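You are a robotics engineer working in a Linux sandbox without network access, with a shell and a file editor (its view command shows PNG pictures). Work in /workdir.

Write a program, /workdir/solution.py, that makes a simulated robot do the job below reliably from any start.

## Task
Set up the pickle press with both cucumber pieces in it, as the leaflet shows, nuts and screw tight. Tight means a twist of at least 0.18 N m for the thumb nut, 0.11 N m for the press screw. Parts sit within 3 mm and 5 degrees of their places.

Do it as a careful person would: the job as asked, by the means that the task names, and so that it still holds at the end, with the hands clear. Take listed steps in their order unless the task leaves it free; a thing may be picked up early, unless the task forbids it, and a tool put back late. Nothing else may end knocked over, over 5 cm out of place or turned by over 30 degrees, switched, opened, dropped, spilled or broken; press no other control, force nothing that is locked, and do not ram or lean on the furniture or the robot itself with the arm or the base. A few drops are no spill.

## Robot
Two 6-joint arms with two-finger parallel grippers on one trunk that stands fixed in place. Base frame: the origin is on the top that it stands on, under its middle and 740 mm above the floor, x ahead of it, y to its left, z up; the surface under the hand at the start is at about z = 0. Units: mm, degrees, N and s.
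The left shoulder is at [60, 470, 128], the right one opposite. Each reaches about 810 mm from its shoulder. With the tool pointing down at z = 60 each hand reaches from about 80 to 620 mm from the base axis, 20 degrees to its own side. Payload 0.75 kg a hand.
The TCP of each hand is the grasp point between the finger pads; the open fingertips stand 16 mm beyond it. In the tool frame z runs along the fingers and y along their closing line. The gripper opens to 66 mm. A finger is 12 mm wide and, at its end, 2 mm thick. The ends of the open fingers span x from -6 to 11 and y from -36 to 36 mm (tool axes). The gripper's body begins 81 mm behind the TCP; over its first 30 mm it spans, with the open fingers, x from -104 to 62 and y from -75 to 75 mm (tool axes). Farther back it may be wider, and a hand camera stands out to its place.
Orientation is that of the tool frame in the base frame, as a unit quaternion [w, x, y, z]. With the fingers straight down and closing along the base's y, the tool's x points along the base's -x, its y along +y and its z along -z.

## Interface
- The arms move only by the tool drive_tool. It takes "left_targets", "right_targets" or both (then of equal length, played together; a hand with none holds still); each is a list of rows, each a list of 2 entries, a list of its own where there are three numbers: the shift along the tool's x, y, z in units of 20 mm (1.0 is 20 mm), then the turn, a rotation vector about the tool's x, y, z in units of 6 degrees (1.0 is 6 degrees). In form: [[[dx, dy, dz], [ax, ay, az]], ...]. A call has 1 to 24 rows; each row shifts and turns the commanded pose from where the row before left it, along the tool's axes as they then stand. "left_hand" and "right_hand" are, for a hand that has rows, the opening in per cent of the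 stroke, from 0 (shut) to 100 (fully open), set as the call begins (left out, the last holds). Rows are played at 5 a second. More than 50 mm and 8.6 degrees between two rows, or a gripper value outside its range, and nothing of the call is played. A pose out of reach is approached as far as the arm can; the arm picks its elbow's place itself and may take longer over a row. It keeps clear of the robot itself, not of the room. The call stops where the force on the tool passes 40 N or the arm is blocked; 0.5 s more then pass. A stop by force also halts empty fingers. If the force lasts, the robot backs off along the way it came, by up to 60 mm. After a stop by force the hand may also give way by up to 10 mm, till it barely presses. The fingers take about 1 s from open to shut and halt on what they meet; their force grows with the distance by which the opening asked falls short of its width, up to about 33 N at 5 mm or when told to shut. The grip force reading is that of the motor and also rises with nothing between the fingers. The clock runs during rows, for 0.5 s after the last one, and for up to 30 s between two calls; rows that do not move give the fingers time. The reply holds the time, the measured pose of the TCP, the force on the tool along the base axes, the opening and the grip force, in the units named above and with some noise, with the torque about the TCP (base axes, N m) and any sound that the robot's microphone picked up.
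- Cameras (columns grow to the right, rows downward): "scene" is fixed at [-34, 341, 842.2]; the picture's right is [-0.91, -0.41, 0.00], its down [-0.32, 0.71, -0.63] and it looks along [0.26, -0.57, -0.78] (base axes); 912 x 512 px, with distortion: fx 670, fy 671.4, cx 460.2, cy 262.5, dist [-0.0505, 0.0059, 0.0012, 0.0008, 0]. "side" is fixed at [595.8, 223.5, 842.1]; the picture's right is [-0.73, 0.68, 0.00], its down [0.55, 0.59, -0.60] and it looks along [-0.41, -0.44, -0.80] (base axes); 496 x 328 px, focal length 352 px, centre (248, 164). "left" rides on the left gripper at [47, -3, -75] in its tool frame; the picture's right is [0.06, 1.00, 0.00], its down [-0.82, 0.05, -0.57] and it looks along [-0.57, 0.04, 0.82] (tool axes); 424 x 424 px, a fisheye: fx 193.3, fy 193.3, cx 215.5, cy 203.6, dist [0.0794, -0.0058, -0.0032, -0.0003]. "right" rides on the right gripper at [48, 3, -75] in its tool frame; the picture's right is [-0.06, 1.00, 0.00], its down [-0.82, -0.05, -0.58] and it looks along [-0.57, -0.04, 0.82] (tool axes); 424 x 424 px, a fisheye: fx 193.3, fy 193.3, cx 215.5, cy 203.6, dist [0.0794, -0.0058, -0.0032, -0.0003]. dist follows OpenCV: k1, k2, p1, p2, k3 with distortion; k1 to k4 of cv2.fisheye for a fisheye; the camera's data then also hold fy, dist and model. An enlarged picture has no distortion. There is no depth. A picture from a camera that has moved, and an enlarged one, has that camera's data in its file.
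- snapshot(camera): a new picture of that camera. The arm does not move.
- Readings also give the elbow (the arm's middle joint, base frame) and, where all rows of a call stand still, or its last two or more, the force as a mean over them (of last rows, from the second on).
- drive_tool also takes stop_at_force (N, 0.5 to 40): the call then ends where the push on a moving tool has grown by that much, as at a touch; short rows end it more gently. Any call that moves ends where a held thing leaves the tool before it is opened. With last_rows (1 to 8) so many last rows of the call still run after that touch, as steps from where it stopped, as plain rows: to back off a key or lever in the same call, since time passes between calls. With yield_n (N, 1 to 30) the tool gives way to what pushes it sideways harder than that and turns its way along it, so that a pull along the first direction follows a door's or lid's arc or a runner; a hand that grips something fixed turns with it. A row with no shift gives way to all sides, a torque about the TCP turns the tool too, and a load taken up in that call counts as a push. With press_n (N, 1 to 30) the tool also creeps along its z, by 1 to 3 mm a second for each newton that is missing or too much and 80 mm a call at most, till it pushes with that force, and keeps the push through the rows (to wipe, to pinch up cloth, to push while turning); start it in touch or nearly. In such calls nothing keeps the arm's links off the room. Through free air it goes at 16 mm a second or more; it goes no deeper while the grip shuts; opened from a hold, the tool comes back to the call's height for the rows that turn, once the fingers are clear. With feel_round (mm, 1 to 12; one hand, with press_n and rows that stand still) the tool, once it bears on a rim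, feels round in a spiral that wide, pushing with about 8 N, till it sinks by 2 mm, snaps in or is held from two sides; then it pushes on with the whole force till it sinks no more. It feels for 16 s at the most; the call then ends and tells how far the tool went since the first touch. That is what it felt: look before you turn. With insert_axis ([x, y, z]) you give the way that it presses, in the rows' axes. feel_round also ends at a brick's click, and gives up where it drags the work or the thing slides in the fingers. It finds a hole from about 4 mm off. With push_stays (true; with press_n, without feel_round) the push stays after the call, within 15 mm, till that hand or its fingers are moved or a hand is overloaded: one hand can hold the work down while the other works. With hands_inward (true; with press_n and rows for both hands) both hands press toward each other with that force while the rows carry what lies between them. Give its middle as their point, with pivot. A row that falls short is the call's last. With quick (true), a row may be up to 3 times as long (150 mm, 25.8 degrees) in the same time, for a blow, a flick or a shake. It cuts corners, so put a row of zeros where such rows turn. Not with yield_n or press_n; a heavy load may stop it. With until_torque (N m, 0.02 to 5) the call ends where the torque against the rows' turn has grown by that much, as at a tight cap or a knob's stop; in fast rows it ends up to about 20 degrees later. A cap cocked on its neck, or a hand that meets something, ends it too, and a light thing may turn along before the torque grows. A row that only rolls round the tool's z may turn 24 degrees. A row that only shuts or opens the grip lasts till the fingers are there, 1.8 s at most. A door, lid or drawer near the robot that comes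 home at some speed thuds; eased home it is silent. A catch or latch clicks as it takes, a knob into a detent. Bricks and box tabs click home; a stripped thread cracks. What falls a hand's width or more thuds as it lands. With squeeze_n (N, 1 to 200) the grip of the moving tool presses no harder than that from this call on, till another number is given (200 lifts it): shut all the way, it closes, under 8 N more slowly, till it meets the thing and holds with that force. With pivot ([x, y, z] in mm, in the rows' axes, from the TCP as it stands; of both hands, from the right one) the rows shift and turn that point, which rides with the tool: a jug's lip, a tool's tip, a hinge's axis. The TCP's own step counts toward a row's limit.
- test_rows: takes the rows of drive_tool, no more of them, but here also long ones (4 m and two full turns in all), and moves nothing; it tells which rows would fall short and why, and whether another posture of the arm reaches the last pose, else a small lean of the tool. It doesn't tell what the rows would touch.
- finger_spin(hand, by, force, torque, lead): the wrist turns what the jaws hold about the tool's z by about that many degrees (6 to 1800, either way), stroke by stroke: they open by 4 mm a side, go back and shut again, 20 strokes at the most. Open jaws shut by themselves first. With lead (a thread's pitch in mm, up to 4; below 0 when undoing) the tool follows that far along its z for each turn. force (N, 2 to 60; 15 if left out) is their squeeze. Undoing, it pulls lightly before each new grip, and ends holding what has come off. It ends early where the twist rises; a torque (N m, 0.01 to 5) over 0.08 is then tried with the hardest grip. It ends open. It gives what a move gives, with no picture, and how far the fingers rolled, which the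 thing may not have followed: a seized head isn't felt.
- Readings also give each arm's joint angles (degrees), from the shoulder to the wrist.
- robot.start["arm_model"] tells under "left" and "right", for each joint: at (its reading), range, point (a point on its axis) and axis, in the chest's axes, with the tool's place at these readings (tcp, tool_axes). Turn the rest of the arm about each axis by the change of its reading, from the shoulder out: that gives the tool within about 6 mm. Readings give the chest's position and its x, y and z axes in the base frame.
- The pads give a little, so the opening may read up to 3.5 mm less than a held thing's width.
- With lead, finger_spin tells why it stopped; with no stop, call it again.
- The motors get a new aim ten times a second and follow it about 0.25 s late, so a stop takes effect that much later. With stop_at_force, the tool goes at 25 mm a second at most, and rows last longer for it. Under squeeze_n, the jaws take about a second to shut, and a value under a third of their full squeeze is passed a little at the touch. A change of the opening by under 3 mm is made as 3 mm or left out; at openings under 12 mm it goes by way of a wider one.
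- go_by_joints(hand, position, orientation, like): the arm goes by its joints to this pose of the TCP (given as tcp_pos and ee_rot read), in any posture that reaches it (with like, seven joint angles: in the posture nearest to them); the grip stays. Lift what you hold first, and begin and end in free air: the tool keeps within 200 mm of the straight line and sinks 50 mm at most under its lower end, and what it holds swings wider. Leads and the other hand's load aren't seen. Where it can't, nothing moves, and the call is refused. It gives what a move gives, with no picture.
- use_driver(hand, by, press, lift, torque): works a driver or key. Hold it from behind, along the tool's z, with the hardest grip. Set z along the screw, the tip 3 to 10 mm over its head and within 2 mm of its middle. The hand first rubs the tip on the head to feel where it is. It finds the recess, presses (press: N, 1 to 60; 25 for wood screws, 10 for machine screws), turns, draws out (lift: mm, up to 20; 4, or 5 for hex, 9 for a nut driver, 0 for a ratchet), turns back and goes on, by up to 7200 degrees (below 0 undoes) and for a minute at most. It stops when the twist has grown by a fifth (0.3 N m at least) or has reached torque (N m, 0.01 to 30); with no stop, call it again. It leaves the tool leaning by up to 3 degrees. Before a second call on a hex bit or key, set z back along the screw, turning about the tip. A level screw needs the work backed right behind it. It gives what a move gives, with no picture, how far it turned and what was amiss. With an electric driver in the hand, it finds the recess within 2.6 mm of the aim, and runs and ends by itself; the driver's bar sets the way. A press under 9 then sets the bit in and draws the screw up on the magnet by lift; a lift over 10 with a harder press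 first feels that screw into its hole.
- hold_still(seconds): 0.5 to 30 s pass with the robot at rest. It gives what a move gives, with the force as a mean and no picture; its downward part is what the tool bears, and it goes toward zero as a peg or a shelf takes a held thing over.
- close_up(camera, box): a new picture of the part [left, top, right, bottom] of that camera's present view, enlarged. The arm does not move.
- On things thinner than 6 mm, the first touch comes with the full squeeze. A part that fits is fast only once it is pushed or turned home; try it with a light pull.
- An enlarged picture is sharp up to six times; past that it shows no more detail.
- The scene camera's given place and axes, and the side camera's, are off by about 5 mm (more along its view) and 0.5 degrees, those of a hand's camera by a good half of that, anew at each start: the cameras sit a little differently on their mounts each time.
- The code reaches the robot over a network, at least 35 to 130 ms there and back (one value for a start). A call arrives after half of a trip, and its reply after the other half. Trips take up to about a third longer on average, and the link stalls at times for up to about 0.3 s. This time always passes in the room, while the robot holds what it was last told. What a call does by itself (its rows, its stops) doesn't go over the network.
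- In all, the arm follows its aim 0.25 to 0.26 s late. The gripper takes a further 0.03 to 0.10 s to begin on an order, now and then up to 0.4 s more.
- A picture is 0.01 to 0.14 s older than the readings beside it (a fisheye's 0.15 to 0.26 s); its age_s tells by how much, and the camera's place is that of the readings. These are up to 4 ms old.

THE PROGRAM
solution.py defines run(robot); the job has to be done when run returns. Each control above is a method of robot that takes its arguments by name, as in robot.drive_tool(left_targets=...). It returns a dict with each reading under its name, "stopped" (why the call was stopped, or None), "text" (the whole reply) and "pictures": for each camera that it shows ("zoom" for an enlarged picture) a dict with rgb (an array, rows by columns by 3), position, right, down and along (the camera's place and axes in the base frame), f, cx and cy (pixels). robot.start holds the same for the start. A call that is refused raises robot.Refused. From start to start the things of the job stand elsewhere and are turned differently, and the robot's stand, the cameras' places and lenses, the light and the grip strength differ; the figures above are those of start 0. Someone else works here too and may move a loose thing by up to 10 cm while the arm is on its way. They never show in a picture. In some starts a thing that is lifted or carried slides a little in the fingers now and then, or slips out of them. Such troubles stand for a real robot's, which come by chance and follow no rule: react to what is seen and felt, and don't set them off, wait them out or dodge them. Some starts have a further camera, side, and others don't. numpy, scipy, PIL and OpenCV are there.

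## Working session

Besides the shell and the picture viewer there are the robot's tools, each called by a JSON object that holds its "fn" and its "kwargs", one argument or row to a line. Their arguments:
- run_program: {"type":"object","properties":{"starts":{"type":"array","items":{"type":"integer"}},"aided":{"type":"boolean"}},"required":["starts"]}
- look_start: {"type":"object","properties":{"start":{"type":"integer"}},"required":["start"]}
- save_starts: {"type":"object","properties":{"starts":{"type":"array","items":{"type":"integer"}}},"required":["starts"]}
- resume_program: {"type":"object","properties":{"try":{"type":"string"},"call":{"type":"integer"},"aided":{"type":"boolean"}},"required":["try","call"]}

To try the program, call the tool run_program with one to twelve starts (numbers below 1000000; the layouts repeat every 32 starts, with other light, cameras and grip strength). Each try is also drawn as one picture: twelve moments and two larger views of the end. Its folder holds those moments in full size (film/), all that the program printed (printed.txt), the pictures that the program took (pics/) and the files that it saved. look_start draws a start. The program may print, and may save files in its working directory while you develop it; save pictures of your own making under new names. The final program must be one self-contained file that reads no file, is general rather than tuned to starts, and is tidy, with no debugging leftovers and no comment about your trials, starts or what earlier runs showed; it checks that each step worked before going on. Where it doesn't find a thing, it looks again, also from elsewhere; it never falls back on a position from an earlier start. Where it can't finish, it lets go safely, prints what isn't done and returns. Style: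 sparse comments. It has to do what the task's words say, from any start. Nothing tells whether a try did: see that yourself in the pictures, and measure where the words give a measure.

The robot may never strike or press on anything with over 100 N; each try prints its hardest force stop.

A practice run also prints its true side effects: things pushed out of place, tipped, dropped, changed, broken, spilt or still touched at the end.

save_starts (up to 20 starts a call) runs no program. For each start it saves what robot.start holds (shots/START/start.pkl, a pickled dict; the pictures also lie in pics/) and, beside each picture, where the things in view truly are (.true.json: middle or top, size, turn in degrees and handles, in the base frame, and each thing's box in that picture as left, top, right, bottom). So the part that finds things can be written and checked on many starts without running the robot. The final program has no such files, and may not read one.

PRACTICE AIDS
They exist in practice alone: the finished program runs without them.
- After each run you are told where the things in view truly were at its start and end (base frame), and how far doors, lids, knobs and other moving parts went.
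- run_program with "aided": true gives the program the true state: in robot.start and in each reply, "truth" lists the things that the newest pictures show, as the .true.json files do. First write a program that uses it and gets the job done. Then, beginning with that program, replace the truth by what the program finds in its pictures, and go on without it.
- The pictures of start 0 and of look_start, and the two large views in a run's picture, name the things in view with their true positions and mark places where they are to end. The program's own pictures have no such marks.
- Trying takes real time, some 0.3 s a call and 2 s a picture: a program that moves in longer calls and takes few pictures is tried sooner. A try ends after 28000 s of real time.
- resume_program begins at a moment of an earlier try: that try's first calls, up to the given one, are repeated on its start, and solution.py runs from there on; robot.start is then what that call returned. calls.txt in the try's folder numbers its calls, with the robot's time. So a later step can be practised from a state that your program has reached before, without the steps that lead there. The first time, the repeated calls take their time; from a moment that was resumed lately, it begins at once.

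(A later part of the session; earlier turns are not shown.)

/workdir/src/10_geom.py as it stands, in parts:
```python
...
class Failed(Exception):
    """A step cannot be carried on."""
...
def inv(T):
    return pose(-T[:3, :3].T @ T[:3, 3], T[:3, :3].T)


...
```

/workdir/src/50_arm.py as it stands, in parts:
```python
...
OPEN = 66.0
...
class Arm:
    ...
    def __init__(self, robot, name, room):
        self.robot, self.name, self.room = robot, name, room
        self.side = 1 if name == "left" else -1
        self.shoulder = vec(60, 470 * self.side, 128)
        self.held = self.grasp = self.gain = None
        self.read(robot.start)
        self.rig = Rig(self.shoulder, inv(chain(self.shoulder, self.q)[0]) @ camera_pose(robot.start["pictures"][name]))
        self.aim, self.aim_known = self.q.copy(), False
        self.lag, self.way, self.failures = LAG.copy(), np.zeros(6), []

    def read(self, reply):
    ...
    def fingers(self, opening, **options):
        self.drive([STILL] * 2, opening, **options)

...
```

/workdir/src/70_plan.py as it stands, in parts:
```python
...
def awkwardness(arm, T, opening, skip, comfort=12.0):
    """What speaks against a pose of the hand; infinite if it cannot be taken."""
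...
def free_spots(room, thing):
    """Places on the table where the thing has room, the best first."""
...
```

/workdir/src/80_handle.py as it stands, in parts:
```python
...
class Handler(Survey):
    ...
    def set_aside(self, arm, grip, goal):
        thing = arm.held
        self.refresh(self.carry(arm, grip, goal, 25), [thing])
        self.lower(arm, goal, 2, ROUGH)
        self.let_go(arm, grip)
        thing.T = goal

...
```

```bash
cd /workdir && cat src/60_survey.py src/70_plan.py
```

```text
# ---------------------------------------------------------------- getting to know the table

WANTED = (("cucumber", 2), ("board", 1), ("screw", 1), ("yoke", 1), ("lid", 1), ("stand", 1), ("nut", 2), ("dish", 1),
          ("cartridge", 1))
SLACK = vec(0.15, 0.15, 0.15, 0.06, 0.06, 0.06)
# Places to look at (x, y toward the arm's own side, the hand's turn) so that the whole table is seen.
LOOKOUTS = ((310, 300, -30), (370, 430, 50), (180, 290, 0), (150, 140, -30), (330, 130, 20))


class Survey:
    """Finds the parts, and with them how each arm and camera truly lies."""

    def __init__(self, robot):
        self.robot, self.room = robot, Room()
        self.arms = [Arm(robot, name, self.room) for name in ("right", "left")]
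        self.views = []

    @staticmethod
    def lookout(arm, x, y, yaw):
        arm.travel(arm.vantage(vec(x, y * arm.side, 0), 270, -yaw * arm.side), OPEN, still=4)
        return arm.look()

    @staticmethod
    def park(arm):
        T = shift(300, 390 * arm.side, 290) @ DOWN
        if norm(between(arm.T, T)[:3]) > 40:
            arm.travel(T, OPEN)

    @staticmethod
    def locate_camera(arm, wide):
        """Takes the camera's place on the hand from where the open fingers show."""
        for _ in range(3):
            view = arm.magnify(wide, apply(wide.tool, [(4, y, 16) for y in (-42, 42)]))
            fingers = Fingers(view)
            fit([view], [fingers], (10, 6, 3, 1.5, 1))
            if fingers.support > 0.7:
                arm.rig.x[8:11] -= (inv(view.tool) @ fingers.T)[:3, 3]
                arm.rig.mean[8:11], arm.rig.sigma[8:11] = arm.rig.x[8:11], 0.4
                break
            arm.go(arm.T @ turn(z=25), still=4)
        wide.place()
        wide.mask = wide.finger_mask()

    def sight_frame(self, view):
        area = around(self.room.frame.p, 220) if self.room.frame else TABLE
        for score, x, y, yaw in candidates("frame", [view], (), area, 0, 2):
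            frame = Thing("frame", flat(x, y, 0, yaw), vec(30, 30, 20, 5, 5, 20))
            fit([view], [frame], (20, 12, 6, 3, 2))
            if score > 0.5 and frame.support > 0.8 and frame.seen > 110:
                return frame
        return None

    def add_frame_view(self, view):
        """Lays the view onto the frame, then lets the arm's figures take up the difference."""
        seen, room = self.sight_frame(view), self.room
        if seen is None:
            return False
        if room.frame is None:
            room.frame = Thing("frame", flat(*seen.p[:2], 0, heading(seen.T[:3, 0])))
            room.parts.append(room.frame)
        view.slack = between(view.T, room.frame.T @ inv(nearest(halves(seen.T), room.frame.T)) @ view.T)
        view.place()
        self.views.append(view)
        fit(self.views, [room.frame], (3, 2), slack=SLACK, calibrate=True)
        return True

    def calibrate(self, arm):
        spare = []
        for place in LOOKOUTS:
            spare.append(self.lookout(arm, *place))
            if len(spare) == 1:
                self.locate_camera(arm, spare[0])
            if self.room.frame or self.add_frame_view(spare[-1]):
                break
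        else:
            raise Failed("the press frame was not found")
        good = 0
        for yaw, sway, distance in ((0, 0, 250), (65, 16, 230), (-65, -16, 230), (-20, 20, 210), (20, -20, 270),
                                    (90, 0, 260), (-90, 0, 260), (0, 0, 300)):
            T = arm.vantage(self.room.frame.p, distance, yaw, sway)
            if T is not None and good < 5 and T[2, 3] > 170:
                arm.travel(T, still=4)
                good += self.add_frame_view(arm.look())
        if good < 3:
            raise Failed(f"the {arm.name} hand's camera did not get a clear view of the frame")
        spare += [self.lookout(arm, *place) for place in LOOKOUTS[len(spare):][::-1]]
        self.park(arm)
        return [v for v in spare if v not in self.views]

    def survey(self):
        for arm in self.arms:
            self.park(arm)
        spare = [view for arm in self.arms for view in self.calibrate(arm)]
        for view in spare:
            view.place()
        self.views += spare
        room = self.room
        for kind, count in WANTED:
            for _ in range(count):
                room.parts += find(kind, self.views, room.parts, count=3)[:1]
        marks = [t for t in room.parts if t.kind in ("frame", "dish", "lid", "yoke", "stand", "cucumber") and t.support > 0.5]
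        fit(self.views, marks, (6, 3, 2, 1.5), room.parts, SLACK, calibrate=True)
        for thing in room.without(*marks):
            fit(best_views(self.views, thing, 4), [thing], (6, 3, 2), room.parts)


# ---------------------------------------------------------------- choosing grips

HOVER = 50.0
LEANS = ((0, 0), (16, 4), (-16, 4), (28, 8), (-28, 8))

# G is the tool's pose in the part's frame; a grip that is not final serves only to move the part elsewhere.
Grip = namedtuple("Grip", "G opening width cost final")
Move = namedtuple("Move", "cost arm grip goal final")


def pinch(x, y, z, yaw, lean):
    """The tool from above with its fingertips at this place, leaning about the closing line."""
    return flat(x, y, z + 0.09 * abs(lean), yaw) @ DOWN @ shift(z=-4) @ turn(y=lean) @ shift(z=-12)


def unrolled(thing):
    """The pose of a cucumber or screw with its y axis level; a screw may also stand on its knob."""
    axis = thing.T[:3, 2]
    if thing.kind == "cucumber":
        return flat(*thing.p, heading(axis)) @ turn(y=tilt(thing.T))
    if thing.kind == "screw" and axis[2] < -0.8:
        return flat(*thing.p, heading(thing.p - (60, np.copysign(470, thing.p[1]), 0))) @ turn(x=180)
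    if thing.kind == "screw":
        return flat(*thing.p, heading(-axis)) @ turn(y=-tilt(thing.T))
    return thing.T


def screw_grips():
    """The screw can be stood up only with the hand leaning over its knob and the camera on the side of its shaft."""
    grips = []
    for flip, roll in itertools.product((0, 180), (0, 20, -20)):
        def at(z, lean, back):
            return shift(z=z) @ turn(z=roll) @ turn(y=90 - lean) @ turn(z=flip) @ DOWN @ shift(-3, 0, -back)

        for (lean, cost), opening in itertools.product(LEANS, (52,) if roll else (60, 51)):
            final = flip == 180 and lean > 20
            cost = cost * (not final) + (60 - opening) / 3 + abs(roll) / 3
            grips.append(Grip(at(0, lean, 9 if roll else 3), opening, 42, cost, final))
        grips += [Grip(at(-28, lean, 6), 26, 12, 4 + abs(roll) / 5 - lean / 4, False) for lean in (0, -20, -45)]
    return grips


def grips_of(thing):
    kind, rounds, grips = thing.kind, range(0, 360, 20), []
    if kind == "screw":
        return screw_grips()
    for lean, cost in LEANS + ((4, 2), (-4, 2)) * (kind == "nut"):
        if kind == "dish":
            walls = [(x, s * (DISH_W - DISH_WALL) / 2, 0, abs(x) / 10) for s in (-1, 1) for x in (-20, 0, 20)]
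            walls += [(s * (DISH_L - DISH_WALL) / 2, 0, 90, 12) for s in (-1, 1)]
            grips += [Grip(pinch(x, y, DISH_H - 24, yaw + flip, lean), 26, DISH_WALL, cost + more, True)
                      for x, y, yaw, more in walls for flip in (0, 180)]
        elif kind == "cucumber":
            grips += [Grip(turn(y=-90) @ turn(x=roll) @ pinch(x, 0, -7, flip, lean), opening, 30,
                           cost + abs(x) / 6 + abs(roll) / 5 + (48 - opening) / 3, True)
                      for x in (0, -25, 25) for flip in (0, 180) for roll, opening in ((0, 48), (0, 38), (15, 40), (-15, 40))]
        elif kind == "yoke":
            grips += [Grip(turn(z=flip) @ pinch(x, 0, 3, 0, lean), 52, 34, cost + abs(x - 20) / 8, True)
                      for x in (-45, -20, 0, 20, 45) for flip in (0, 180)]
        else:
            grips += [Grip(pinch(0, 0, 12 if kind == "lid" else 5, yaw, lean), 46, 28, cost, kind == "lid" or abs(lean) < 5)
                      for yaw in rounds]
    return grips


def awkwardness(arm, T, opening, skip, comfort=12.0):
    """What speaks against a pose of the hand; infinite if it cannot be taken."""
    if not arm.reaches(T) or not arm.reaches(shift(z=6) @ T):
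        return np.inf
    q = arm.rig.solve(T)
    balls = arm.balls(q, hand_balls(opening))
    gaps, body = arm.room.gaps(balls, skip), balls[balls[:, 3] > 0]
    tight = min(gaps[:-1].min(), (body[:, 2] - body[:, 3]).min() - 6)
    if tight < 0.5:
        return np.inf
    limits = np.minimum(q - Q_LOW, Q_HIGH - q)
    return (18 * max(0, 1 - tight / comfort) ** 2 + max(0, 15 - gaps[-1]) / 4 + np.maximum(0, 12 - limits).sum() / 3
            + max(0, 15 - arm.elbow_room(q)) / 4 + abs(q[5]) / 90 + 10 * sum(norm(between(T, F)) < 14 for F in arm.failures))


def free_spots(room, thing):
    """Places on the table where the thing has room, the best first."""
    skin, spots = thing.skin(), []
    base = {"cucumber": shift(z=CUCUMBER_R) @ turn(y=90), "screw": shift(z=21) @ turn(y=-90)}.get(thing.kind, pose())
    turned = [turn(z=yaw) @ base for yaw in ((0,) if thing.kind == "nut" else range(0, 360, 30))]
    balls = np.array([np.column_stack([apply(T, skin), np.zeros(len(skin))]) for T in turned])
    for x, y in itertools.product(range(130, 450, 25), range(-400, 260, 25)):
        for T, gap in zip(turned, room.gaps(balls + (x, y, 0, 0), [thing]).min(0)):
            if gap > 9:
                spots.append((max(0, 40 - gap) / 3 + norm(thing.p[:2] - (x, y)) / 150, shift(x, y) @ T))
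    return sorted(spots, key=lambda s: s[0])


def plan(arms, room, thing, goals):
    """The next move of a part: straight to one of its goals, or to a spot from where that can be done."""
    thing.T = unrolled(thing)
    skip, comfort = (room.all("cucumber"), 3) if thing.kind == "cucumber" else ([thing], 12)
    starts, ends, moves = [], [], []
    for arm, grip in itertools.product(arms, grips_of(thing)):
        start = grip.cost + awkwardness(arm, thing.T @ grip.G, grip.opening, [thing])
        costs = [awkwardness(arm, goal @ grip.G, grip.width + 4, skip, comfort) for goal in goals if grip.final] or [np.inf]
        starts.append((start, arm, grip))
        ends.append((min(costs) + grip.cost, arm, grip))
        moves.append(Move(start + min(costs), arm, grip, goals[np.argmin(costs)], True))
    best = min(moves, key=lambda m: m.cost)
    starts, ends = (sorted((o for o in options if o[0] < np.inf), key=lambda o: o[0])[:40] for options in (starts, ends))

    def cheapest(options, spot):
        found = np.inf, None, None
        for cost, arm, grip in options:
            if cost < found[0] and norm(spot[:2, 3] - arm.shoulder[:2]) < 680:
                found = min(found, (cost + awkwardness(arm, spot @ grip.G, grip.opening, [thing]), arm, grip),
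                            key=lambda o: o[0])
        return found

    if starts and ends and best.cost > 18 + ends[0][0]:
        tried = 0
        for cost, spot in free_spots(room, thing):
            if tried > 40 or 14 + cost + starts[0][0] + ends[0][0] > best.cost:
                break
            second = cheapest(ends, spot)[0]
            first, arm, grip = cheapest(starts, spot) if second < np.inf else (np.inf, None, None)
            tried += first < np.inf
            best = min(best, Move(14 + cost + first + second, arm, grip, spot, False), key=lambda m: m.cost)
    if best.cost == np.inf:
        raise Failed(f"no hand can bring the {thing.kind} to its place")
    return best
```

```bash
cd /workdir && cat src/80_handle.py src/85_thread.py src/90_steps.py
```

```text
# ---------------------------------------------------------------- picking and placing

IN_HAND = vec(1.5, 0.8, 0.8, 1.0, 1.5, 1.5)
SLID = vec(6, 1.0, 6, 4, 12, 4)
FOLLOW = vec(6, 6, 1.5, 0.3, 0.3, 3)
SEATED, ASKEW = vec(3, 3, 0.5, 0.3, 0.3, 3), vec(6, 6, 6, 5, 5, 6)
TRIALS = ((0, 0), (0, 0), (1, 1), (-1, -1), (1, -1), (-1, 1))


class Handler(Survey):
    """Takes parts from where they lie to where they belong."""

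    def __init__(self, robot):
        super().__init__(robot)
        self.placed, self.guide = [], None

    def use(self, arm):
        for other in self.arms:
            if other is not arm:
                self.park(other)

    def refit(self, views, thing, guesses=None, axes=np.eye(3)):
        """Fits the thing anew from guesses (pose, spread, reach); a later one has to do clearly better to count."""
        best, others = None, self.room.without(thing)
        for T, sigma, reach in guesses or [(thing.T, thing.sigma, 8)]:
            trial = Thing(thing.kind, T, sigma)
            trial.axes = axes
            fit(views, [trial], np.geomspace(reach, 1.1, 2 + int(np.log2(reach))), others)
            if best is None or trial.seen > 1.15 * best.seen:
                best = trial
            if best.support > 0.85 and best.seen > 25:
                break
        thing.support, thing.seen = best.support, best.seen
        if best.support < 0.45 or best.seen < 12:
            return False
        thing.T = best.T
        return True

    def spot(self, thing, views, area):
        """Looks for a loose part in these views."""
        others = self.room.without(thing)
        for found in find(thing.kind, views, others, area)[:1]:
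            if found.support > 0.5:
                thing.T, thing.sigma = found.T, found.sigma
                return True
        return False

    def search(self, thing, arm):
        """Looks for a part that has gone: near its last place first, then all over the table."""
        for yaw in (0, 70, -70):
            T = arm.vantage(thing.p * (1, 1, 0), 240, yaw)
            if T is not None:
                arm.travel(T, OPEN, still=4)
                if self.spot(thing, [arm.look()], around(thing.p, 200)):
                    return
        for seeker in sorted(self.arms, key=lambda a: a is not arm):
            self.use(seeker)
            if self.spot(thing, [self.lookout(seeker, *place) for place in LOOKOUTS], TABLE):
                return
        raise Failed(f"the {thing.kind} was not found")

    def refresh(self, view, but):
        """Follows the loose things in a view that may have been moved."""
        for thing in self.room.without(self.room.frame, *self.placed, *but):
            uv = view.project(apply(thing.T, thing.skin()))
            if (view.inside(uv) & (sample(view.mask, uv[:, None])[:, 0] == 0)).mean() > 0.7 and apart(view.T, thing.T) < 260:
                trial = Thing(thing.kind, thing.T, thing.sigma)
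                fit([view], [trial], (4, 2), self.room.without(thing))
                if trial.support < 0.35:
                    self.spot(thing, [view], around(thing.p, 140))

    def close_look(self, arm, thing):
        wide = arm.look()
        return [wide, arm.magnify(wide, apply(thing.T, thing.skin()))]

    def pick(self, arm, thing, grip):
        self.use(arm)
        planned = thing.T
        arm.travel(arm.within_reach(thing.T @ grip.G @ shift(z=-HOVER)), OPEN, still=4)
        views = self.close_look(arm, thing)
        if not self.refit(views, thing):
            if not self.spot(thing, views[:1], around(thing.p, 150)):
                self.search(thing, arm)
            raise Retry
        self.refresh(views[0], [thing])
        T = thing.T @ grip.G
        if apart(planned, thing.T) > 6 or awkwardness(arm, T, grip.opening, [thing]) == np.inf:
            raise Retry
        above = arm.within_reach(T @ shift(z=-min(HOVER, apply(thing.T, thing.skin())[:, 2].max() - T[2, 3] + 22)))
        arm.go(above, opening=grip.opening)
        arm.settle(above, vec(1.5, 1.5, 6, 2, 2, 2), 3)
        free = arm.go(T, pace=15) and norm(between(arm.T, T)[:3]) < 9
        if not (free and (arm.settle(T, vec(1.4, 1.4, 2, 2, 2, 2), 2) or arm.sink(T))):
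            arm.failures.append(T)
            arm.go(arm.within_reach(T @ shift(z=-HOVER)), learn=False)
            raise Retry
        arm.fingers(0, squeeze_n=200)
        if not self.holds(arm, grip):
            arm.failures.append(T)
            self.let_go(arm, grip)
            raise Retry
        inside = inv(arm.T) @ thing.T
        inside[1, 3] -= apply(inside, grip.G[:3, 3])[1]
        arm.held, arm.grasp = thing, inv(inside)
        if thing in self.placed:
            self.placed.remove(thing)

    @staticmethod
    def holds(arm, grip):
        return grip.width - 8 < arm.width < grip.width + 5

    def let_go(self, arm, grip, room=12.0):
        """Opens the fingers and draws them off the part."""
        arm.held = None
        arm.fingers(max(grip.width, arm.width) + room)
        arm.go(arm.within_reach(arm.T @ shift(z=-HOVER)), pace=25, learn=False)

    def lose(self, arm, grip):
        thing = arm.held
        arm.held = None
        arm.fingers(OPEN)
        self.search(thing, arm)
        raise Retry

    def inspect(self, arm, grip):
        """Measures how the part sits in the fingers; returns the wide view."""
        thing = arm.held
        if not self.holds(arm, grip):
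            self.lose(arm, grip)
        views = self.close_look(arm, thing)
        pivoted = [(arm.T @ shift(z=4) @ turn(y=by) @ shift(z=-4) @ inv(arm.grasp), SLID, 10) for by in (0, -12, 12, -24, 24)]
        if self.refit(views, thing, [(thing.T, IN_HAND, 3)] + pivoted, arm.T[:3, :3]):
            arm.grasp = inv(thing.T) @ arm.T
        elif grip.width < 8:
            self.lose(arm, grip)
        return views[0]

    def carry(self, arm, grip, goal, height, aside=0.0):
        """Takes the held part to this height over a goal, aside so as not to hide it, and looks at it there."""
        arm.lift(12, pace=15, learn=False, still=1)
        if self.holds(arm, grip):
            arm.travel(arm.leaning(shift(z=height) @ goal @ arm.grasp @ shift(-aside)), still=4)
        return self.inspect(arm, grip)

    def lower(self, arm, goal, entry, tolerance):
        """Lets the part down to its goal, lined up where it enters, this much higher; gives the height that is left."""
        T, thing = goal @ arm.grasp, arm.held
        tip = apply(inv(arm.grasp), (0, 0, SCREW_TIP * (thing.kind == "screw")))
        over = shift(z=max(entry + 5, thing.p[2] - goal[2, 3])) @ T
        arm.go(*[over] * bool(apart(over, arm.T) > 5), shift(z=entry + 5) @ T, pace=15)
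        arm.settle(shift(z=entry + 4) @ T, tolerance, tip=tip)
        if arm.sink(shift(z=max(entry - 6, -1.5)) @ T, tip, 3) and entry > 8:
            if entry > 12:
                arm.go(shift(z=-1) @ T, pace=6, learn=False)
            arm.sink(shift(z=-1) @ T, tip, 3)
        return thing.p[2] - goal[2, 3]

    def follow_frame(self, views):
        """Refits the frame, or a guide on it, as this hand sees it; all that is built goes along. Gives the change."""
        guide = self.guide or self.room.frame
        before = guide.T
        self.refit(views, guide, [(before, FOLLOW, 6), (before, FOLLOW * (3, 3, 1, 1, 1, 3), 20)])
        change, guide.T = guide.T @ inv(before), before
        for thing in [self.room.frame] + self.placed:
            thing.T = change @ thing.T
        return change

    def build_in(self, arm, grip, goal, height, entry, tolerance, near=3.0, aside=0.0, trials=TRIALS):
        """Takes the held part down to its goal on the frame, lifting it to look anew where it catches; gives the goal."""
        thing = arm.held
        for ahead, across in trials:
            views = [self.carry(arm, grip, goal, height, aside)]
            if aside:
                views.append(arm.magnify(views[0], apply(goal, thing.skin())))
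            goal = self.follow_frame(views) @ goal
            offset = apply(turn(z=heading(goal[:3, 3] - views[0].origin)), (ahead, across, 0))
            left = self.lower(arm, pose(offset) @ goal, entry, tolerance)
            if not self.holds(arm, grip):
                self.lose(arm, grip)
            if left < near:
                return goal
        raise Failed(f"the {thing.kind} does not go into its place")

    def check(self, arm, thing, goal, sigma=SEATED):
        """Looks at a part that has been set down, and tells how far off its goal it lies."""
        arm.go(arm.within_reach(shift(z=20) @ arm.T), opening=OPEN, still=4)
        views = self.close_look(arm, thing)
        goal = self.follow_frame(views[:1]) @ goal
        if not self.refit(views, thing, [(goal, sigma, 8), (thing.T, ASKEW, 12)]):
            self.search(thing, arm)
        return between(goal, thing.T)

    def set_aside(self, arm, grip, goal):
        thing = arm.held
        self.refresh(self.carry(arm, grip, goal, 25), [thing])
        self.lower(arm, goal, 2, ROUGH)
        self.let_go(arm, grip)
        thing.T = goal

    def bring(self, thing, goals, put):
        """Moves the thing until put, which sets it down and checks it, is content."""
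        for _ in range(10):
            try:
                move = plan(self.arms, self.room, thing, goals())
                self.pick(move.arm, thing, move.grip)
                if not move.final:
                    self.set_aside(move.arm, move.grip, move.goal)
                elif put(move.arm, move.grip, move.goal):
                    self.placed.append(thing)
                    return
            except Retry:
                continue
        raise Failed(f"the {thing.kind} could not be put in its place")


# ---------------------------------------------------------------- turning threads

SWEEP, ROLL_STIFFNESS = 162.0, 0.19
PAD = vec(0, 0, 11)
ON_THREAD = vec(3, 3, 1.5, 0.3, 0.3, 0.1)

# Height of the pads' middle on the part, the fingers' opening, the part's width, its pitch, the twist to give it,
# and its height on the frame when it is home.
Thread = namedtuple("Thread", "level opening width pitch twist home")
THREADS = {"nut": Thread(11.5, 44, 28, 1.25, 0.33, NUT_END), "screw": Thread(-1, 58, 42, 1.75, 0.22, SCREW_END)}


class Turner(Handler):
    """Runs a nut or screw down its thread, stroke by stroke."""

    @staticmethod
    def axle(arm, thing):
        """The hand's pose on the part, as upright as the arm can reach."""
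        middle = thing.p + (0, 0, THREADS[thing.kind].level)
        for lean in range(0, 10, 2):
            T = flat(*middle, heading(middle - arm.shoulder)) @ turn(y=-lean) @ DOWN @ pose(-PAD)
            if arm.reaches(shift(z=4) @ T, 2):
                break
        return arm.rolled(T)

    def regrip(self, arm, thing, roll, squeeze):
        """Opens, rolls the hand back, looks where the part is and takes it again."""
        thread, arm.held = THREADS[thing.kind], None
        if not arm.aim_known:
            arm.fingers(thread.opening)
            arm.regain_aim()
        rows = [STILL] + arm.resting_rows(shift(z=1) @ self.axle(arm, thing))
        arm.drive(rows + arm.rolling_rows(roll - arm.aim[5]) + [STILL], thread.opening)
        self.refit([arm.look()], thing, [(flat(*thing.p, 0), ON_THREAD, 5)])
        arm.settle(self.axle(arm, thing), vec(2, 2, 2.5, 2, 2, 9), 2, PAD)
        arm.drive([STILL] + arm.leading_rows([arm.dip(shift(z=-thread.pitch) @ arm.T, PAD)], 20)[0], 0, squeeze_n=squeeze)
        return self.holds(arm, thread)

    @staticmethod
    def stroke(arm, thing):
        """One sweep of the wrist; tells whether it went all the way."""
        begin = arm.q[5]
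        free = arm.drive(arm.rolling_rows(SWEEP - arm.aim[5]), until_torque=0.12)
        thing.T = shift(z=THREADS[thing.kind].pitch * (begin - arm.q[5]) / 360) @ thing.T
        return free

    @staticmethod
    def tighten(arm, thing):
        """Turns on by small steps until the wrist feels the twist; tells whether it did."""
        wanted, felt = THREADS[thing.kind].twist, 0.0
        slack = arm.aim[5] - arm.q[5]
        while arm.aim[5] < 90 and arm.drive(arm.rolling_rows(1.5 + 4 * max(0, 1 - felt / wanted) ** 2)):
            felt = max(0, arm.twist + ROLL_STIFFNESS * (arm.aim[5] - arm.q[5] - slack)) / 2
            if felt > wanted:
                return True
        return False

    def straddle(self, arm, thing):
        """Brings the open fingers down beside a part that sits on its thread."""
        self.use(arm)
        T = self.axle(arm, thing)
        arm.travel(arm.within_reach(T @ turn(z=-arm.q[5]) @ shift(z=-HOVER)), OPEN, still=4)
        self.refit([arm.look()], thing, [(flat(*thing.p, 0), ON_THREAD, 8)])
        arm.go(self.axle(arm, thing), pace=15)

    def screw_down(self, arm, thing):
        """Turns the part until it is tight; tells whether it came to that."""
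        if not arm.held:
            self.straddle(arm, thing)
        for _ in range(16):
            if not (arm.held or any(self.regrip(arm, thing, -SWEEP, 12) for _ in range(2))):
                break
            arm.held = None
            if not self.stroke(arm, thing) and self.regrip(arm, thing, 0, 200) and self.tighten(arm, thing):
                return True
        return False

    def fasten(self, arm, thing, start):
        """Runs a part home from the start of its thread; tells whether it stayed on the thread."""
        thread = THREADS[thing.kind]
        home = apply(inv(self.room.frame.T), start[:3, 3]) * (1, 1, 0) + (0, 0, thread.home)
        for _ in range(3):
            tight = self.screw_down(arm, thing)
            self.let_go(arm, thread, 18)
            off = self.check(arm, thing, self.room.frame.T @ pose(home), ON_THREAD)
            if norm(off[:2]) > 6:
                return False
            if tight and off[2] < 4:
                return True
        raise Failed(f"the {thing.kind} does not get tight")


# ---------------------------------------------------------------- the leaflet's steps

class Job(Turner):
    def one(self, kind):
        return self.room.all(kind)[0]

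    def seat_dish(self):
        dish = self.one("dish")

        def put(arm, grip, goal):
            goal = self.build_in(arm, grip, goal, 25, SEAT_TOP - SEAT_Z, FAIR * (0.9, 0.9, 1, 1, 1, 0.6), 8)
            self.let_go(arm, grip, 18)
            off = self.check(arm, dish, goal)
            return norm(off[:2]) < 2.8 and off[2] < 3 and norm(off[3:]) < 2.5

        self.bring(dish, lambda: halves(self.room.frame.T @ shift(z=SEAT_Z)), put)

    def load_cucumbers(self):
        dish = self.one("dish")
        for cucumber in self.room.all("cucumber"):
            def goals():
                first = [apply(inv(dish.T), t.p)[1] for t in self.placed if t.kind == "cucumber"]
                sides = [-np.copysign(1, first[0])] if first else [-1, 1]
                return [dish.T @ shift(0, 17 * s, DISH_FLOOR + CUCUMBER_R + 4) @ turn(x=s * roll) @ turn(z=flip) @ turn(y=90)
                        for s in sides for roll in (10, 24, 38) for flip in (0, 180)]

            def put(arm, grip, goal):
                goal = self.build_in(arm, grip, goal, 62, 46, FAIR * 1.6, 14)
                self.let_go(arm, grip, 5)
                self.check(arm, cucumber, goal, vec(8, 8, 3, 4, 4, 8))
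                x, y, z = apply(inv(dish.T), cucumber.p)
                return abs(x) < 20 and abs(y) < 30 and z < DISH_FLOOR + CUCUMBER_R + 5

            self.bring(cucumber, goals, put)

    def lay_lid(self):
        dish, lid = self.one("dish"), self.one("lid")

        def put(arm, grip, goal):
            goal = self.build_in(arm, grip, goal, 35, 17, FAIR, 6)
            self.let_go(arm, grip)
            off = self.check(arm, lid, goal)
            return norm(off[:2]) < 3 and off[2] < 4 and norm(off[3:]) < 5

        self.bring(lid, lambda: halves(dish.T @ shift(z=DISH_FLOOR + 2 * CUCUMBER_R)), put)

    def fit_yoke(self):
        yoke = self.one("yoke")

        def put(arm, grip, goal):
            goal = self.build_in(arm, grip, goal, 55, STUD_TOP - SHOULDER_Z, FINE * (1.2, 1.2, 1, 0.7, 0.7, 0.17), 12)
            self.let_go(arm, grip)
            off = self.check(arm, yoke, goal)
            return norm(off[:2]) < 3 and off[2] < 3 and norm(off[3:]) < 3

        self.bring(yoke, lambda: halves(self.room.frame.T @ shift(z=SHOULDER_Z)), put)

    def tighten_nuts(self):
        frame = self.room.frame
        for nut in self.room.all("nut"):
            def goals():
                first = [apply(inv(frame.T), t.p)[0] for t in self.placed if t.kind == "nut"]
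                sides = [-np.copysign(1, first[0])] if first else [-1, 1]
                return [frame.T @ flat(POST_X * s, 0, NUT_START, yaw) for s in sides for yaw in range(0, 360, 45)]

            def put(arm, grip, goal):
                nut.T = self.build_in(arm, grip, goal, 30, STUD_TOP - NUT_START, FINE * 1.2, 4.5, 20)
                return self.fasten(arm, nut, nut.T)

            self.bring(nut, goals, put)

    def tighten_screw(self):
        screw, yoke = self.one("screw"), self.one("yoke")
        self.guide = yoke

        def put(arm, grip, goal):
            trials = [(ahead, 0) for ahead in (0, 0, 2.5, -2.5, 5, -5, 0)]
            goal = self.build_in(arm, grip, goal, 20, 4.5, FINE * (1.2, 1.2, 1, 2, 2, 2), 2.5, trials=trials)
            self.let_go(arm, grip, 18)
            if norm(self.check(arm, screw, goal, ON_THREAD)[:3]) > 6:
                return False
            return self.fasten(min(self.arms, key=lambda a: norm(a.shoulder - screw.p)), screw, screw.T)

        self.bring(screw, lambda: [yoke.T @ flat(0, 0, SCREW_START - SHOULDER_Z, yaw) for yaw in range(0, 360, 15)], put)

    def abandon(self):
        """Puts down what a hand still holds and takes the hands away."""
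        for arm in self.arms:
            try:
                if arm.held:
                    for _, spot in free_spots(self.room, arm.held):
                        if awkwardness(arm, spot @ arm.grasp, arm.width, [arm.held]) < np.inf:
                            arm.travel(arm.leaning(shift(z=25) @ spot @ arm.grasp))
                            self.lower(arm, spot, 2, ROUGH)
                            break
                arm.held = None
                arm.fingers(OPEN)
                arm.go(arm.within_reach(arm.T @ shift(z=-30)), learn=False)
                self.park(arm)
            except (Failed, self.robot.Refused) as error:
                print(f"The {arm.name} hand could not be taken away: {error}.")


def run(robot):
    job = Job(robot)
    steps = [("find the parts", job.survey), ("seat the dish", job.seat_dish), ("lay in the cucumbers", job.load_cucumbers),
             ("lay on the lid", job.lay_lid), ("fit the yoke", job.fit_yoke), ("tighten the nuts", job.tighten_nuts),
             ("tighten the press screw", job.tighten_screw)]
    for done, (_, step) in enumerate(steps):
        try:
            step()
        except (Failed, robot.Refused) as error:
            print(f"Stopped: {error}. Not done: {', '.join(name for name, _ in steps[done:])}.")
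            job.abandon()
            return
    for arm in job.arms:
        job.park(arm)
    print("The pickle press is set up.")
```

```bash
cd /workdir && cat dev/hooks.py dev/trial.py dev/build.py dev/brief.sh dev/show.py dev/core.py dev/x.py dev/plantest.py
```

```text
# development only: logging, recording, checkpoints
import pickle, sys, time, traceback, copyreg, types
np.set_printoptions(precision=2,suppress=True,linewidth=200)
_log=open('log.txt','w'); _T=[0.0]; _TR=[]
def log(*a): print(f'[{_T[0]:6.1f}]',*a,file=_log,flush=True)
class Tape:
    def __init__(s,robot): s.r=robot; s.start=robot.start; s.Refused=robot.Refused; s.n=0; s.f=open('tape.pkl','wb'); s.put('start',{},robot.start)
    def put(s,name,k,r):
        r=dict(r); r['pictures']={c:dict(p,rgb=cv2.imencode('.png',np.asarray(p['rgb']))[1]) for c,p in (r.get('pictures') or {}).items()}
        pickle.dump((name,k,r),s.f); s.f.flush()
    def __getattr__(s,name):
        if name.startswith('__'): raise AttributeError(name)
        def call(**k):
            try: r=getattr(s.r,name)(**k)
            except s.Refused as e: log('REFUSED',name,e); s.put(name,k,dict(refused=str(e))); raise
            s.n+=1; _T[0]=r.get('time',_T[0]) or _T[0]; s.put(name,k,r)
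            if r.get('truth'): _TR[:]=r['truth'] if isinstance(r['truth'],list) else r['truth']['things']
            if r.get('stopped'): log('STOPPED',name,r['stopped'])
            odd=[l for l in r['text'].splitlines() if not l.startswith(('left_','right_','chest','time','hardest press','stops so far','stopped in','left joints allow','right joints allow'))]
            if odd and name not in('snapshot','close_up'): log('  >',name,s.n,'|',' / '.join(odd))
            return r
        return call
_fr=open('friction.txt','w')
_play=Arm.play
def play(s,legs,*a,**k):
    q0=s.q; r=_play(s,legs,*a,**k)
    print(s.name,int(k.get('learn',True) and r and s.aim_known),int(bool(s.held)),*np.r_[q0,legs[-1][-1],s.aim,s.q,s.way,s.force].round(3),file=_fr,flush=True)
    return r
Arm.play=play
_settle=Arm.settle
def settle(s,T,tol,*a,**k):
    tip=k.get('tip',vec(0,0,16)); e=s.miss(T,tip)[0]; n=s.robot.n; r=_settle(s,T,tol,*a,**k)
    if s.robot.n>n: log('  settle',e[:3],'->',s.miss(T,tip)[0],s.robot.n-n,r)
    return r
Arm.settle=settle
def wrap(cls,name,say):
    f=getattr(cls,name) if cls else globals()[name]
    def g(*a,**k):
        try: r=f(*a,**k)
        except Exception as e: log('!!',name,type(e).__name__,e,traceback.extract_tb(e.__traceback__)[-1].lineno); raise
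        m=say(r,*a,**k)
        if m is not None: log(m)
        return r
    if cls: setattr(cls,name,staticmethod(g) if isinstance(cls.__dict__.get(name),staticmethod) else g)
    else: globals()[name]=g
def _p(t): return f"{t.kind} {t.p} h{heading(t.T[:3,2 if t.kind in('cucumber','screw') else 0]):.1f} t{tilt(t.T):.1f} s{t.support:.2f}/{t.seen}"+_tr(t)
def _tr(t):
    c=[x for x in _TR if t.kind in x['name'] and (t.kind!='screw' or 'stand' not in x['name'])]
    if not c: return ''
    x=min(c,key=lambda x:norm(x['centre']-t.p)); return f" TRUE {x['centre']} {x.get('yaw')}"
wrap(None,'plan',lambda m,arms,room,t,*a:f'PLAN {t.kind} {t.p} {m.arm.name} final={m.final} cost {m.cost:.1f} lean {180-tilt(t.T@m.grip.G):.0f} G {m.grip.G[:3,3]} goal {m.goal[:3,3]}')
wrap(Handler,'refit',lambda r,s,v,t,*a,**k:f'  refit #{s.robot.n} {r} {_p(t)}')
wrap(Handler,'spot',lambda r,s,t,*a:f'  spot #{s.robot.n} {r} {_p(t)}')
wrap(Handler,'pick',lambda r,s,arm,t,g:f'  picked #{s.robot.n} w {arm.width} off {between(inv(g.G),inv(arm.grasp))}')
wrap(Handler,'inspect',lambda r,s,arm,g:f'  inspect #{s.robot.n} w {arm.width} off {between(inv(g.G),inv(arm.grasp))} {_p(arm.held)}')
wrap(Handler,'lower',lambda r,s,arm,goal,*a,**k:f'  lower #{s.robot.n} {between(goal,arm.held.T)} F {arm.force}')
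wrap(Handler,'check',lambda r,s,*a,**k:f'  check #{s.robot.n} {r}')
def checkpoint(job,name):
    pickle.dump({a.name:a.rig.x for a in job.arms},open('rigs.pkl','wb'))
    parts=job.room.parts; job.arms[0].drive([STILL])
    st=dict(parts=[dict(vars(t)) for t in parts],placed=[parts.index(t) for t in job.placed],n=job.robot.n,
        arms=[{k:(dict(vars(v)) if k=='rig' else parts.index(v) if k=='held' and v else v) for k,v in vars(a).items() if k not in('robot','room')} for a in job.arms])
    pickle.dump(st,open(f'ck_{name}.pkl','wb')); log('== checkpoint',name,'call',job.robot.n)
def restore(robot,path):
    st=pickle.load(open(path,'rb')); _T[0]=robot.start['time']; new=lambda c,d:(lambda o:(vars(o).update(d),o)[1])(c.__new__(c))
    job=Job.__new__(Job); job.robot=robot; job.room=room=Room(); job.views=[]; job.guide=None; room.parts=[new(Thing,dict(d,solids=SOLIDS[d['kind']])) for d in st['parts']]; room.frame=room.all('frame')[0]
    job.placed=[room.parts[i] for i in st['placed']]; job.arms=[]; robot.n=st['n']
    for d in st['arms']:
        a=new(Arm,dict(d,failures=[])); a.rig=new(Rig,d['rig']); a.robot=robot; a.room=room; job.arms.append(a)
        if a.held is not None: a.held=room.parts[a.held]
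    pickle.dump({a.name:a.rig.x for a in job.arms},open('rigs.pkl','wb')); open('base.txt','w').write(f'{DEV[1]} {robot.n}')
    return job
wrap(Arm,'sink',lambda r,s,T,tip=vec(0,0,16),*a:f'  sink {r} {s.miss(T,tip)[0][:3]} F {s.force}')
wrap(Turner,'tighten',lambda r,arm,t:f'  TIGHTEN #{arm.robot.n} {r} q5 {arm.q[5]:.0f} M {arm.twist} lag {arm.aim[5]-arm.q[5]:.2f} w {arm.width} z {t.p[2]:.1f}')
wrap(Turner,'stroke',lambda r,arm,t:f'  stroke {r} {arm.T[:3,3]} q5 {arm.q[5]:.0f} M {arm.twist} w {arm.width} F {arm.force}')
exec(compile(open('/workdir/dev/trial.py').read(),'trial','exec'))
STEPS=['survey','seat_dish','load_cucumbers','lay_lid','fit_yoke','tighten_nuts','tighten_screw']
def run(robot):
    """DEV = [last step] or [last step, run to resume, checkpoint]; last step 'x' runs dev/x.py"""
    t0=time.time(); robot=Tape(robot); steps=STEPS[:STEPS.index(DEV[0])+1] if DEV and DEV[0]!='x' else STEPS
    if len(DEV)>1: job=restore(robot,f'/workdir/runs/{DEV[1]}/ck_{DEV[2]}.pkl'); steps=steps[steps.index(DEV[2])+1:]
    else: job=Job(robot)
    try:
        if DEV and DEV[0]=='x': exec(compile(open('/workdir/dev/x.py').read(),'x','exec'),dict(globals(),job=job,robot=robot)); steps=[]
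        for name in steps:
            getattr(job,name)()
            if name=='survey':
                for a in job.arms: log(a.name,a.rig.x)
                for t in job.room.parts: log(_p(t),round(float(t.score),2))
            checkpoint(job,name)
        for a in job.arms: job.park(a)
    except Exception: log(traceback.format_exc())
    log('wall',round(time.time()-t0))
import glob,sys
s=''.join(open(f).read() for f in sorted(glob.glob('/workdir/src/*.py')))
if len(sys.argv)<2 or sys.argv[1]!='final':
    s+='\n\nDEV = %r\nexec(compile(open("/workdir/dev/hooks.py").read(), "hooks", "exec"))\n'%(sys.argv[1:],)
compile(s,'solution.py','exec'); open('/workdir/solution.py','w').write(s); print(len(s.splitlines()),'lines')
#!/bin/bash
# brief.sh RUN [from time] [to time] [pattern]
awk -v a=${2:-0} -v b=${3:-99999} '{t=substr($0,2,6)+0; if (substr($0,1,1)!="[" || (t>=a && t<=b)) print}' /workdir/runs/$1/log.txt | grep -E "${4:-PLAN|==|STOPPED|!!| > |check #|lower #|REFUSED|spot|Error|File|wall}" | grep -v "| stops so far[^/]*$" | sed 's/  */ /g; s/\[ /[/g' | cut -c1-200
import sys; sys.path.insert(0,'/workdir/dev')
from core import *
arms,V=views_of(sys.argv[1]); N=list(map(int,sys.argv[3:])) or [v.n for v in V if v.zoom][-12:]; print(N)
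ims=[draw(v,[]) for n in N for v in V if v.n==n]
mont(ims,'/tmp/a.png',min(len(ims),int(sys.argv[2])),{1:900,2:620,3:480}.get(int(sys.argv[2]),400))
import glob,pickle,sys,time
sys.path.insert(0,'/workdir/dev')
for _f in sorted(glob.glob('/workdir/src/*.py')): exec(compile(open(_f).read(),_f,'exec'))
from mont import mont
from truth import truth
np.set_printoptions(precision=2,suppress=True,linewidth=170)
SHO={'left':vec(60,470,128),'right':vec(60,-470,128)}
def tp(r,h): q=r[h+'_ee_rot']; return pose(r[h+'_tcp_pos'],Rotation.from_quat([*q[1:],q[0]]).as_matrix())
def load(run,rigs=None):
    d=pickle.load(open(f'/workdir/runs/{run}/rec.pkl','rb'))
    rigs=rigs or {h:Rig(SHO[h],inv(tp(d['start'],h))@camera_pose(d['start']['pictures'][h])) for h in SHO}
    V=[]
    for r in d['rec']:
        h=r['cam']; v=View(r['pic'],rigs[h],joints(SHO[h],tp(r['read'],h)),r['read'][h+'_gripper_width']) if h in SHO else View(r['pic'])
        v.tag=r['tag']; v.cam=h; v.zoom=r['box'] is not None; V.append(v)
    return rigs,V
NAMES={'enamel dish':'dish','cucumber piece':'cucumber','drop lid':'lid','yoke bar':'yoke','thumb nut':'nut','press screw':'screw','bamboo board':'board','screw stand':'stand','press frame':'frame'}
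def true_things(i):
    out=[]
    for t in truth(i):
        k=NAMES.get(t['name']); c=t['centre']
        if k=='cucumber': out.append(Thing(k,flat(*c,t['yaw'])@turn(y=90)))
        elif k=='screw': out.append(Thing(k,flat(*c,t['yaw'])@turn(y=-90)@shift(z=20)))
        elif k: out.append(Thing(k,flat(c[0],c[1],0,t['yaw'])))
    return out
def draw(v,things,up=1.0,mask=False):
    im=cv2.resize(np.clip(v.rgb,0,255).astype(np.uint8)[...,::-1],None,fx=up,fy=up,interpolation=cv2.INTER_CUBIC)
    for t in things:
        for g in t.edges(v.origin):
            if len(g[0]):
                for u in v.project(apply(t.T,g[0])):
                    if abs(u).max()<3000: cv2.circle(im,(int(((u[0]+.5)*up-.5)*8),int(((u[1]+.5)*up-.5)*8)),7,(255,0,255),-1,cv2.LINE_AA,3)
    if mask:
        m=cv2.resize(v.finger_mask(0),im.shape[1::-1],interpolation=cv2.INTER_NEAREST); cv2.drawContours(im,cv2.findContours(m,cv2.RETR_LIST,cv2.CHAIN_APPROX_NONE)[0],-1,(0,255,255),1)
    return im
def report(matches):
    import collections; D=collections.defaultdict(list)
    for m in matches:
        r=-misses(m)/m['scale']
        for k in set(m['group']): s=(m['group']==k); D[(m['thing'].kind,k)].append((r[s&m['found']],s.sum()))
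    for k in sorted(D):
        r=np.concatenate([x[0] for x in D[k]]); n=sum(x[1] for x in D[k])
        if len(r): print(k[0],int(k[1]),f'{len(r)}/{n} out {np.median(r):.2f} mad {np.median(abs(r-np.median(r))):.2f}')
def tape(run):
    out=[]
    with open(f'/workdir/runs/{run}/tape.pkl','rb') as f:
        while True:
            try: out.append(pickle.load(f))
            except EOFError: return out
def views_of(run,X=None):
    """all hand views of a run, rebuilt from its tape"""
    Tp=tape(run); dec=lambda p:dict(p,rgb=cv2.imdecode(p['rgb'],1))
    import os; root,n0=run,0
    while os.path.exists(f'/workdir/runs/{root}/base.txt'):
        root,n=open(f'/workdir/runs/{root}/base.txt').read().split(); n0=n0 or int(n)
    s0=pickle.load(open(f'/workdir/runs/{root}/tape.pkl','rb'))[2]
    class R: start=dict(s0,pictures={c:dec(p) for c,p in s0['pictures'].items()})
    arms={h:Arm(R,h,Room()) for h in SHO}; V=[]
    if X is None:
        try: X=pickle.load(open(f'/workdir/runs/{run}/rigs.pkl','rb'))
        except FileNotFoundError: X={}
    for h in X: arms[h].rig.x=np.array(X[h])
    for h in arms: arms[h].read(Tp[0][2])
    for n,(name,k,r) in enumerate([x for x in Tp[1:] if 'refused' not in x[2]],1+n0):
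        if 'right_tcp_pos' in r:
            for h in arms:
                if h+'_targets' in k or k.get('hand')==h: arms[h].read(r)
        if name in('snapshot','close_up') and 'pictures' in r:
            h=k['camera']; p=dec(list(r['pictures'].values())[0]); a=arms.get(h)
            v=View(p,a.rig,a.q,a.width,a.gain if name=='close_up' else None) if a else View(p)
            if a: a.gain=v.gain
            v.n,v.cam,v.zoom=n,h,name=='close_up'; V.append(v)
    return arms,V
class Replay:
    """hands back a run's replies in order"""
    class Refused(Exception): pass
    def __init__(s,run):
        s.T=tape(run); s.n=0; s.start=s.dec(s.T[0][2])
    def dec(s,r): return dict(r,pictures={c:dict(p,rgb=cv2.imdecode(p['rgb'],1)) for c,p in r['pictures'].items()})
    def __getattr__(s,name):
        def call(**k):
            s.n+=1
            while name!='drive_tool' and s.T[s.n][0]=='drive_tool': s.n+=1
            if name=='drive_tool' and s.T[s.n][0]!=name: s.n-=1; return s.last
            assert s.T[s.n][0]==name,(s.n,name,s.T[s.n][0]); r=s.dec(s.T[s.n][2])
            if name=='drive_tool': s.last=r
            return r
        return call
def pt(t): return f"{t.kind} {t.p} h{heading(t.T[:3,2 if t.kind in('cucumber','screw') else 0]):.1f} t{tilt(t.T):.1f} s{t.support:.2f}/{t.seen}"
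room=job.room; screw=job.one('screw'); yoke=job.one('yoke'); arm=job.arms[0]
def tru(): log('     TRUE',[(x['centre'],x['yaw'],x['tilt'],x['foot_top_z']) for x in _TR if x['name'] in('yoke bar','press screw')])
def shot(): v=arm.look(); arm.magnify(v,apply(screw.T,screw.skin())); tru(); log('  est',screw.p,apply(screw.T,(0,0,-50)),arm.force,robot.n)
tip=vec(392.9,-115.1,116.3); R=(turn(z=-174)@turn(y=9)@turn(z=174))[:3,:3]@screw.T[:3,:3]
screw.T=pose(tip+50*R[:,2],R); arm.grasp=inv(screw.T)@arm.T
goal=flat(394,-114.8,158,heading(screw.T[:3,0])); tp=apply(inv(arm.grasp),(0,0,-50))
arm.go(shift(z=8)@goal@arm.grasp,pace=15); arm.settle(shift(z=5)@goal@arm.grasp,FINE*1.5,tip=tp); shot()
for d in (5,10,15,20):
    ok=arm.sink(shift(z=-d)@goal@arm.grasp,tp,2); shot()
    if not ok: break
arm.play([arm.dip(shift(z=0)@arm.T,tp)],learn=False); shot()
checkpoint(job,'stand_screw')
arm.held=None; arm.fingers(52); shot(); arm.fingers(66); shot()
arm.go(arm.T@shift(z=-45),pace=20,learn=False); shot()
arm.lift(40)
T=flat(*goal[:2,3],screw.p[2]+60,heading(goal[:3,3]-arm.shoulder))@DOWN
arm.travel(T,still=4); shot()
arm.go(T@shift(-40,0,0),still=4); shot()
checkpoint(job,'drive_screw')
import sys; sys.path.insert(0,'/workdir/dev')
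from core import *
for i in map(int,sys.argv[1:]):
    class R: start=pickle.load(open(f'/workdir/shots/{i}/start.pkl','rb'))
    job=Job(R); room=job.room; room.parts=true_things(i); room.frame=room.all('frame')[0]
    out=[]
    def bring(thing,goals,put):
        for k in range(3):
            t0=time.time()
            try: m=plan(job.arms,room,thing,goals())
            except Failed as e: out.append(f'{thing.kind} FAIL'); thing.T=goals()[0]; break
            out.append(f'{thing.kind[:2]}:{m.arm.name[0]}{"" if m.final else "*"}{m.cost:.0f}/{180-tilt(thing.T@m.grip.G):.0f}'+(f' ({time.time()-t0:.0f}s)' if time.time()-t0>6 else '')); thing.T=m.goal
            if m.final: break
        job.placed.append(thing)
    job.bring=bring
    for s in ('seat_dish','load_cucumbers','lay_lid','fit_yoke','tighten_nuts','tighten_screw'):
        if hasattr(job,s): getattr(job,s)()
    print(i,room.frame.p[:2].astype(int),' '.join(out),flush=True)
```

```bash
cd /workdir && python3 - <<'E'
import re
p='src/80_handle.py'; s=open(p).read()
s=s.replace('''        raise Failed(f"the {thing.kind} does not go into its place")
''','''        self.put_down(arm, grip)
        raise Retry
''')
s=s.replace('''    def bring(self''','''    def put_down(self, arm, grip):
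        """Sets the held part on a free spot of the table."""
        thing, spots = arm.held, []
        for cost, spot in free_spots(self.room, thing):
            cost += awkwardness(arm, spot @ grip.G, grip.opening, [thing])
            spots += [(cost, spot)] * int(cost < np.inf)
            if len(spots) > 30:
                break
        if not spots:
            raise Failed(f"there is no room to put the {thing.kind} down")
        self.set_aside(arm, grip, min(spots, key=lambda s: s[0])[1])

    def bring(self''')
s=s.replace('''        arm.held, arm.grasp = thing, inv(inside)
''','''        arm.held, arm.grip, arm.grasp = thing, grip, inv(inside)
''')
open(p,'w').write(s)
p='src/50_arm.py'; s=open(p).read()
s=s.replace("self.held = self.grasp = self.gain = None","self.held = self.grip = self.grasp = self.gain = None")
open(p,'w').write(s)
p='src/90_steps.py'; s=open(p).read()
a=s.index("                if arm.held:\n"); b=s.index("                arm.held = None\n                arm.fingers(OPEN)")
s=s[:a]+"                if arm.held:\n                    self.put_down(arm, arm.grip)\n"+s[b:]
s=s.replace("except (Failed, self.robot.Refused) as error:\n                print(f\"The","except (Failed, Retry, self.robot.Refused) as error:\n                print(f\"The")
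s=s.replace("(0, 0, 2.5, -2.5, 5, -5, 0)","(1, 1, 3.5, -1.5, 6)")
open(p,'w').write(s)
E
python3 dev/build.py tighten_screw 023_start37 tighten_nuts
```

```text
1678 lines
```

{"fn": "resume_program", "kwargs": {
  "try": "023_start37",
  "call": 394,
  "aided": true
}}

```text
start 37: the program ran to its end; ended at 781 s after 84 calls; force stops 0; side effects: none; picture: runs/031_start37/film.png
truly, at the start (base frame, mm): enamel dish middle [410.0, 156.0, 25.0], turned 107.0 degrees; cucumber piece middle [94.0, 45.0, 15.0], turned 126.0 degrees; cucumber piece middle [284.0, 94.0, 21.0], turned -75.0 degrees; drop lid middle [410.0, -412.0, 15.0], turned -34.0 degrees; yoke bar middle [243.0, -107.0, 8.0], turned -102.0 degrees; thumb nut middle [168.0, -105.0, 8.0], turned 65.0 degrees; thumb nut middle [80.0, -204.0, 8.0], turned -10.0 degrees; press screw middle [192.0, -330.0, 21.0], turned 123.0 degrees; press frame middle [395.0, -120.0, 62.0], turned -90.0 degrees; bamboo board middle [254.0, 86.0, 5.0], turned -75.0 degrees; screw stand middle [300.0, -298.0, 11.0], turned -90.0 degrees; new cartridge middle [335.0, 300.0, 38.0], turned 90.0 degrees; leaflet middle [609.0, -51.0, 133.0], turned -92.0 degrees; lock knob middle [355.0, 470.0, 159.0], turned -90.0 degrees; sealing collar middle [355.0, 470.0, 116.0], turned -90.0 degrees; filter housing middle [355.0, 470.0, 87.0], turned 90.0 degrees
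truly, at the end (base frame, mm): enamel dish middle [394.0, -115.0, 47.0], turned 88.0 degrees; cucumber piece middle [370.0, -125.0, 41.0], turned -91.0 degrees; drop lid middle [395.0, -115.0, 71.0], turned 87.0 degrees; yoke bar middle [394.0, -115.0, 100.0], turned -92.0 degrees; thumb nut middle [391.0, -205.0, 116.0], turned 0.0 degrees; thumb nut middle [397.0, -25.0, 116.0], turned -74.0 degrees; press screw middle [394.0, -115.0, 117.0], turned -172.0 degrees; lock knob middle [355.0, 470.0, 159.0], turned -90.0 degrees; sealing collar middle [355.0, 470.0, 116.0], turned -90.0 degrees; press frame middle [394.0, -115.0, 62.0], turned -92.0 degrees; filter housing middle [355.0, 470.0, 87.0], turned 90.0 degrees; stained cartridge middle [355.0, 470.0, 70.0], turned 90.0 degrees; leaflet middle [609.0, -51.0, 133.0], turned -92.0 degrees; new cartridge middle [335.0, 300.0, 38.0], turned 90.0 degrees; screw stand middle [300.0, -298.0, 11.0], turned -90.0 degrees; bamboo board middle [254.0, 87.0, 5.0], turned -75.0 degrees
```

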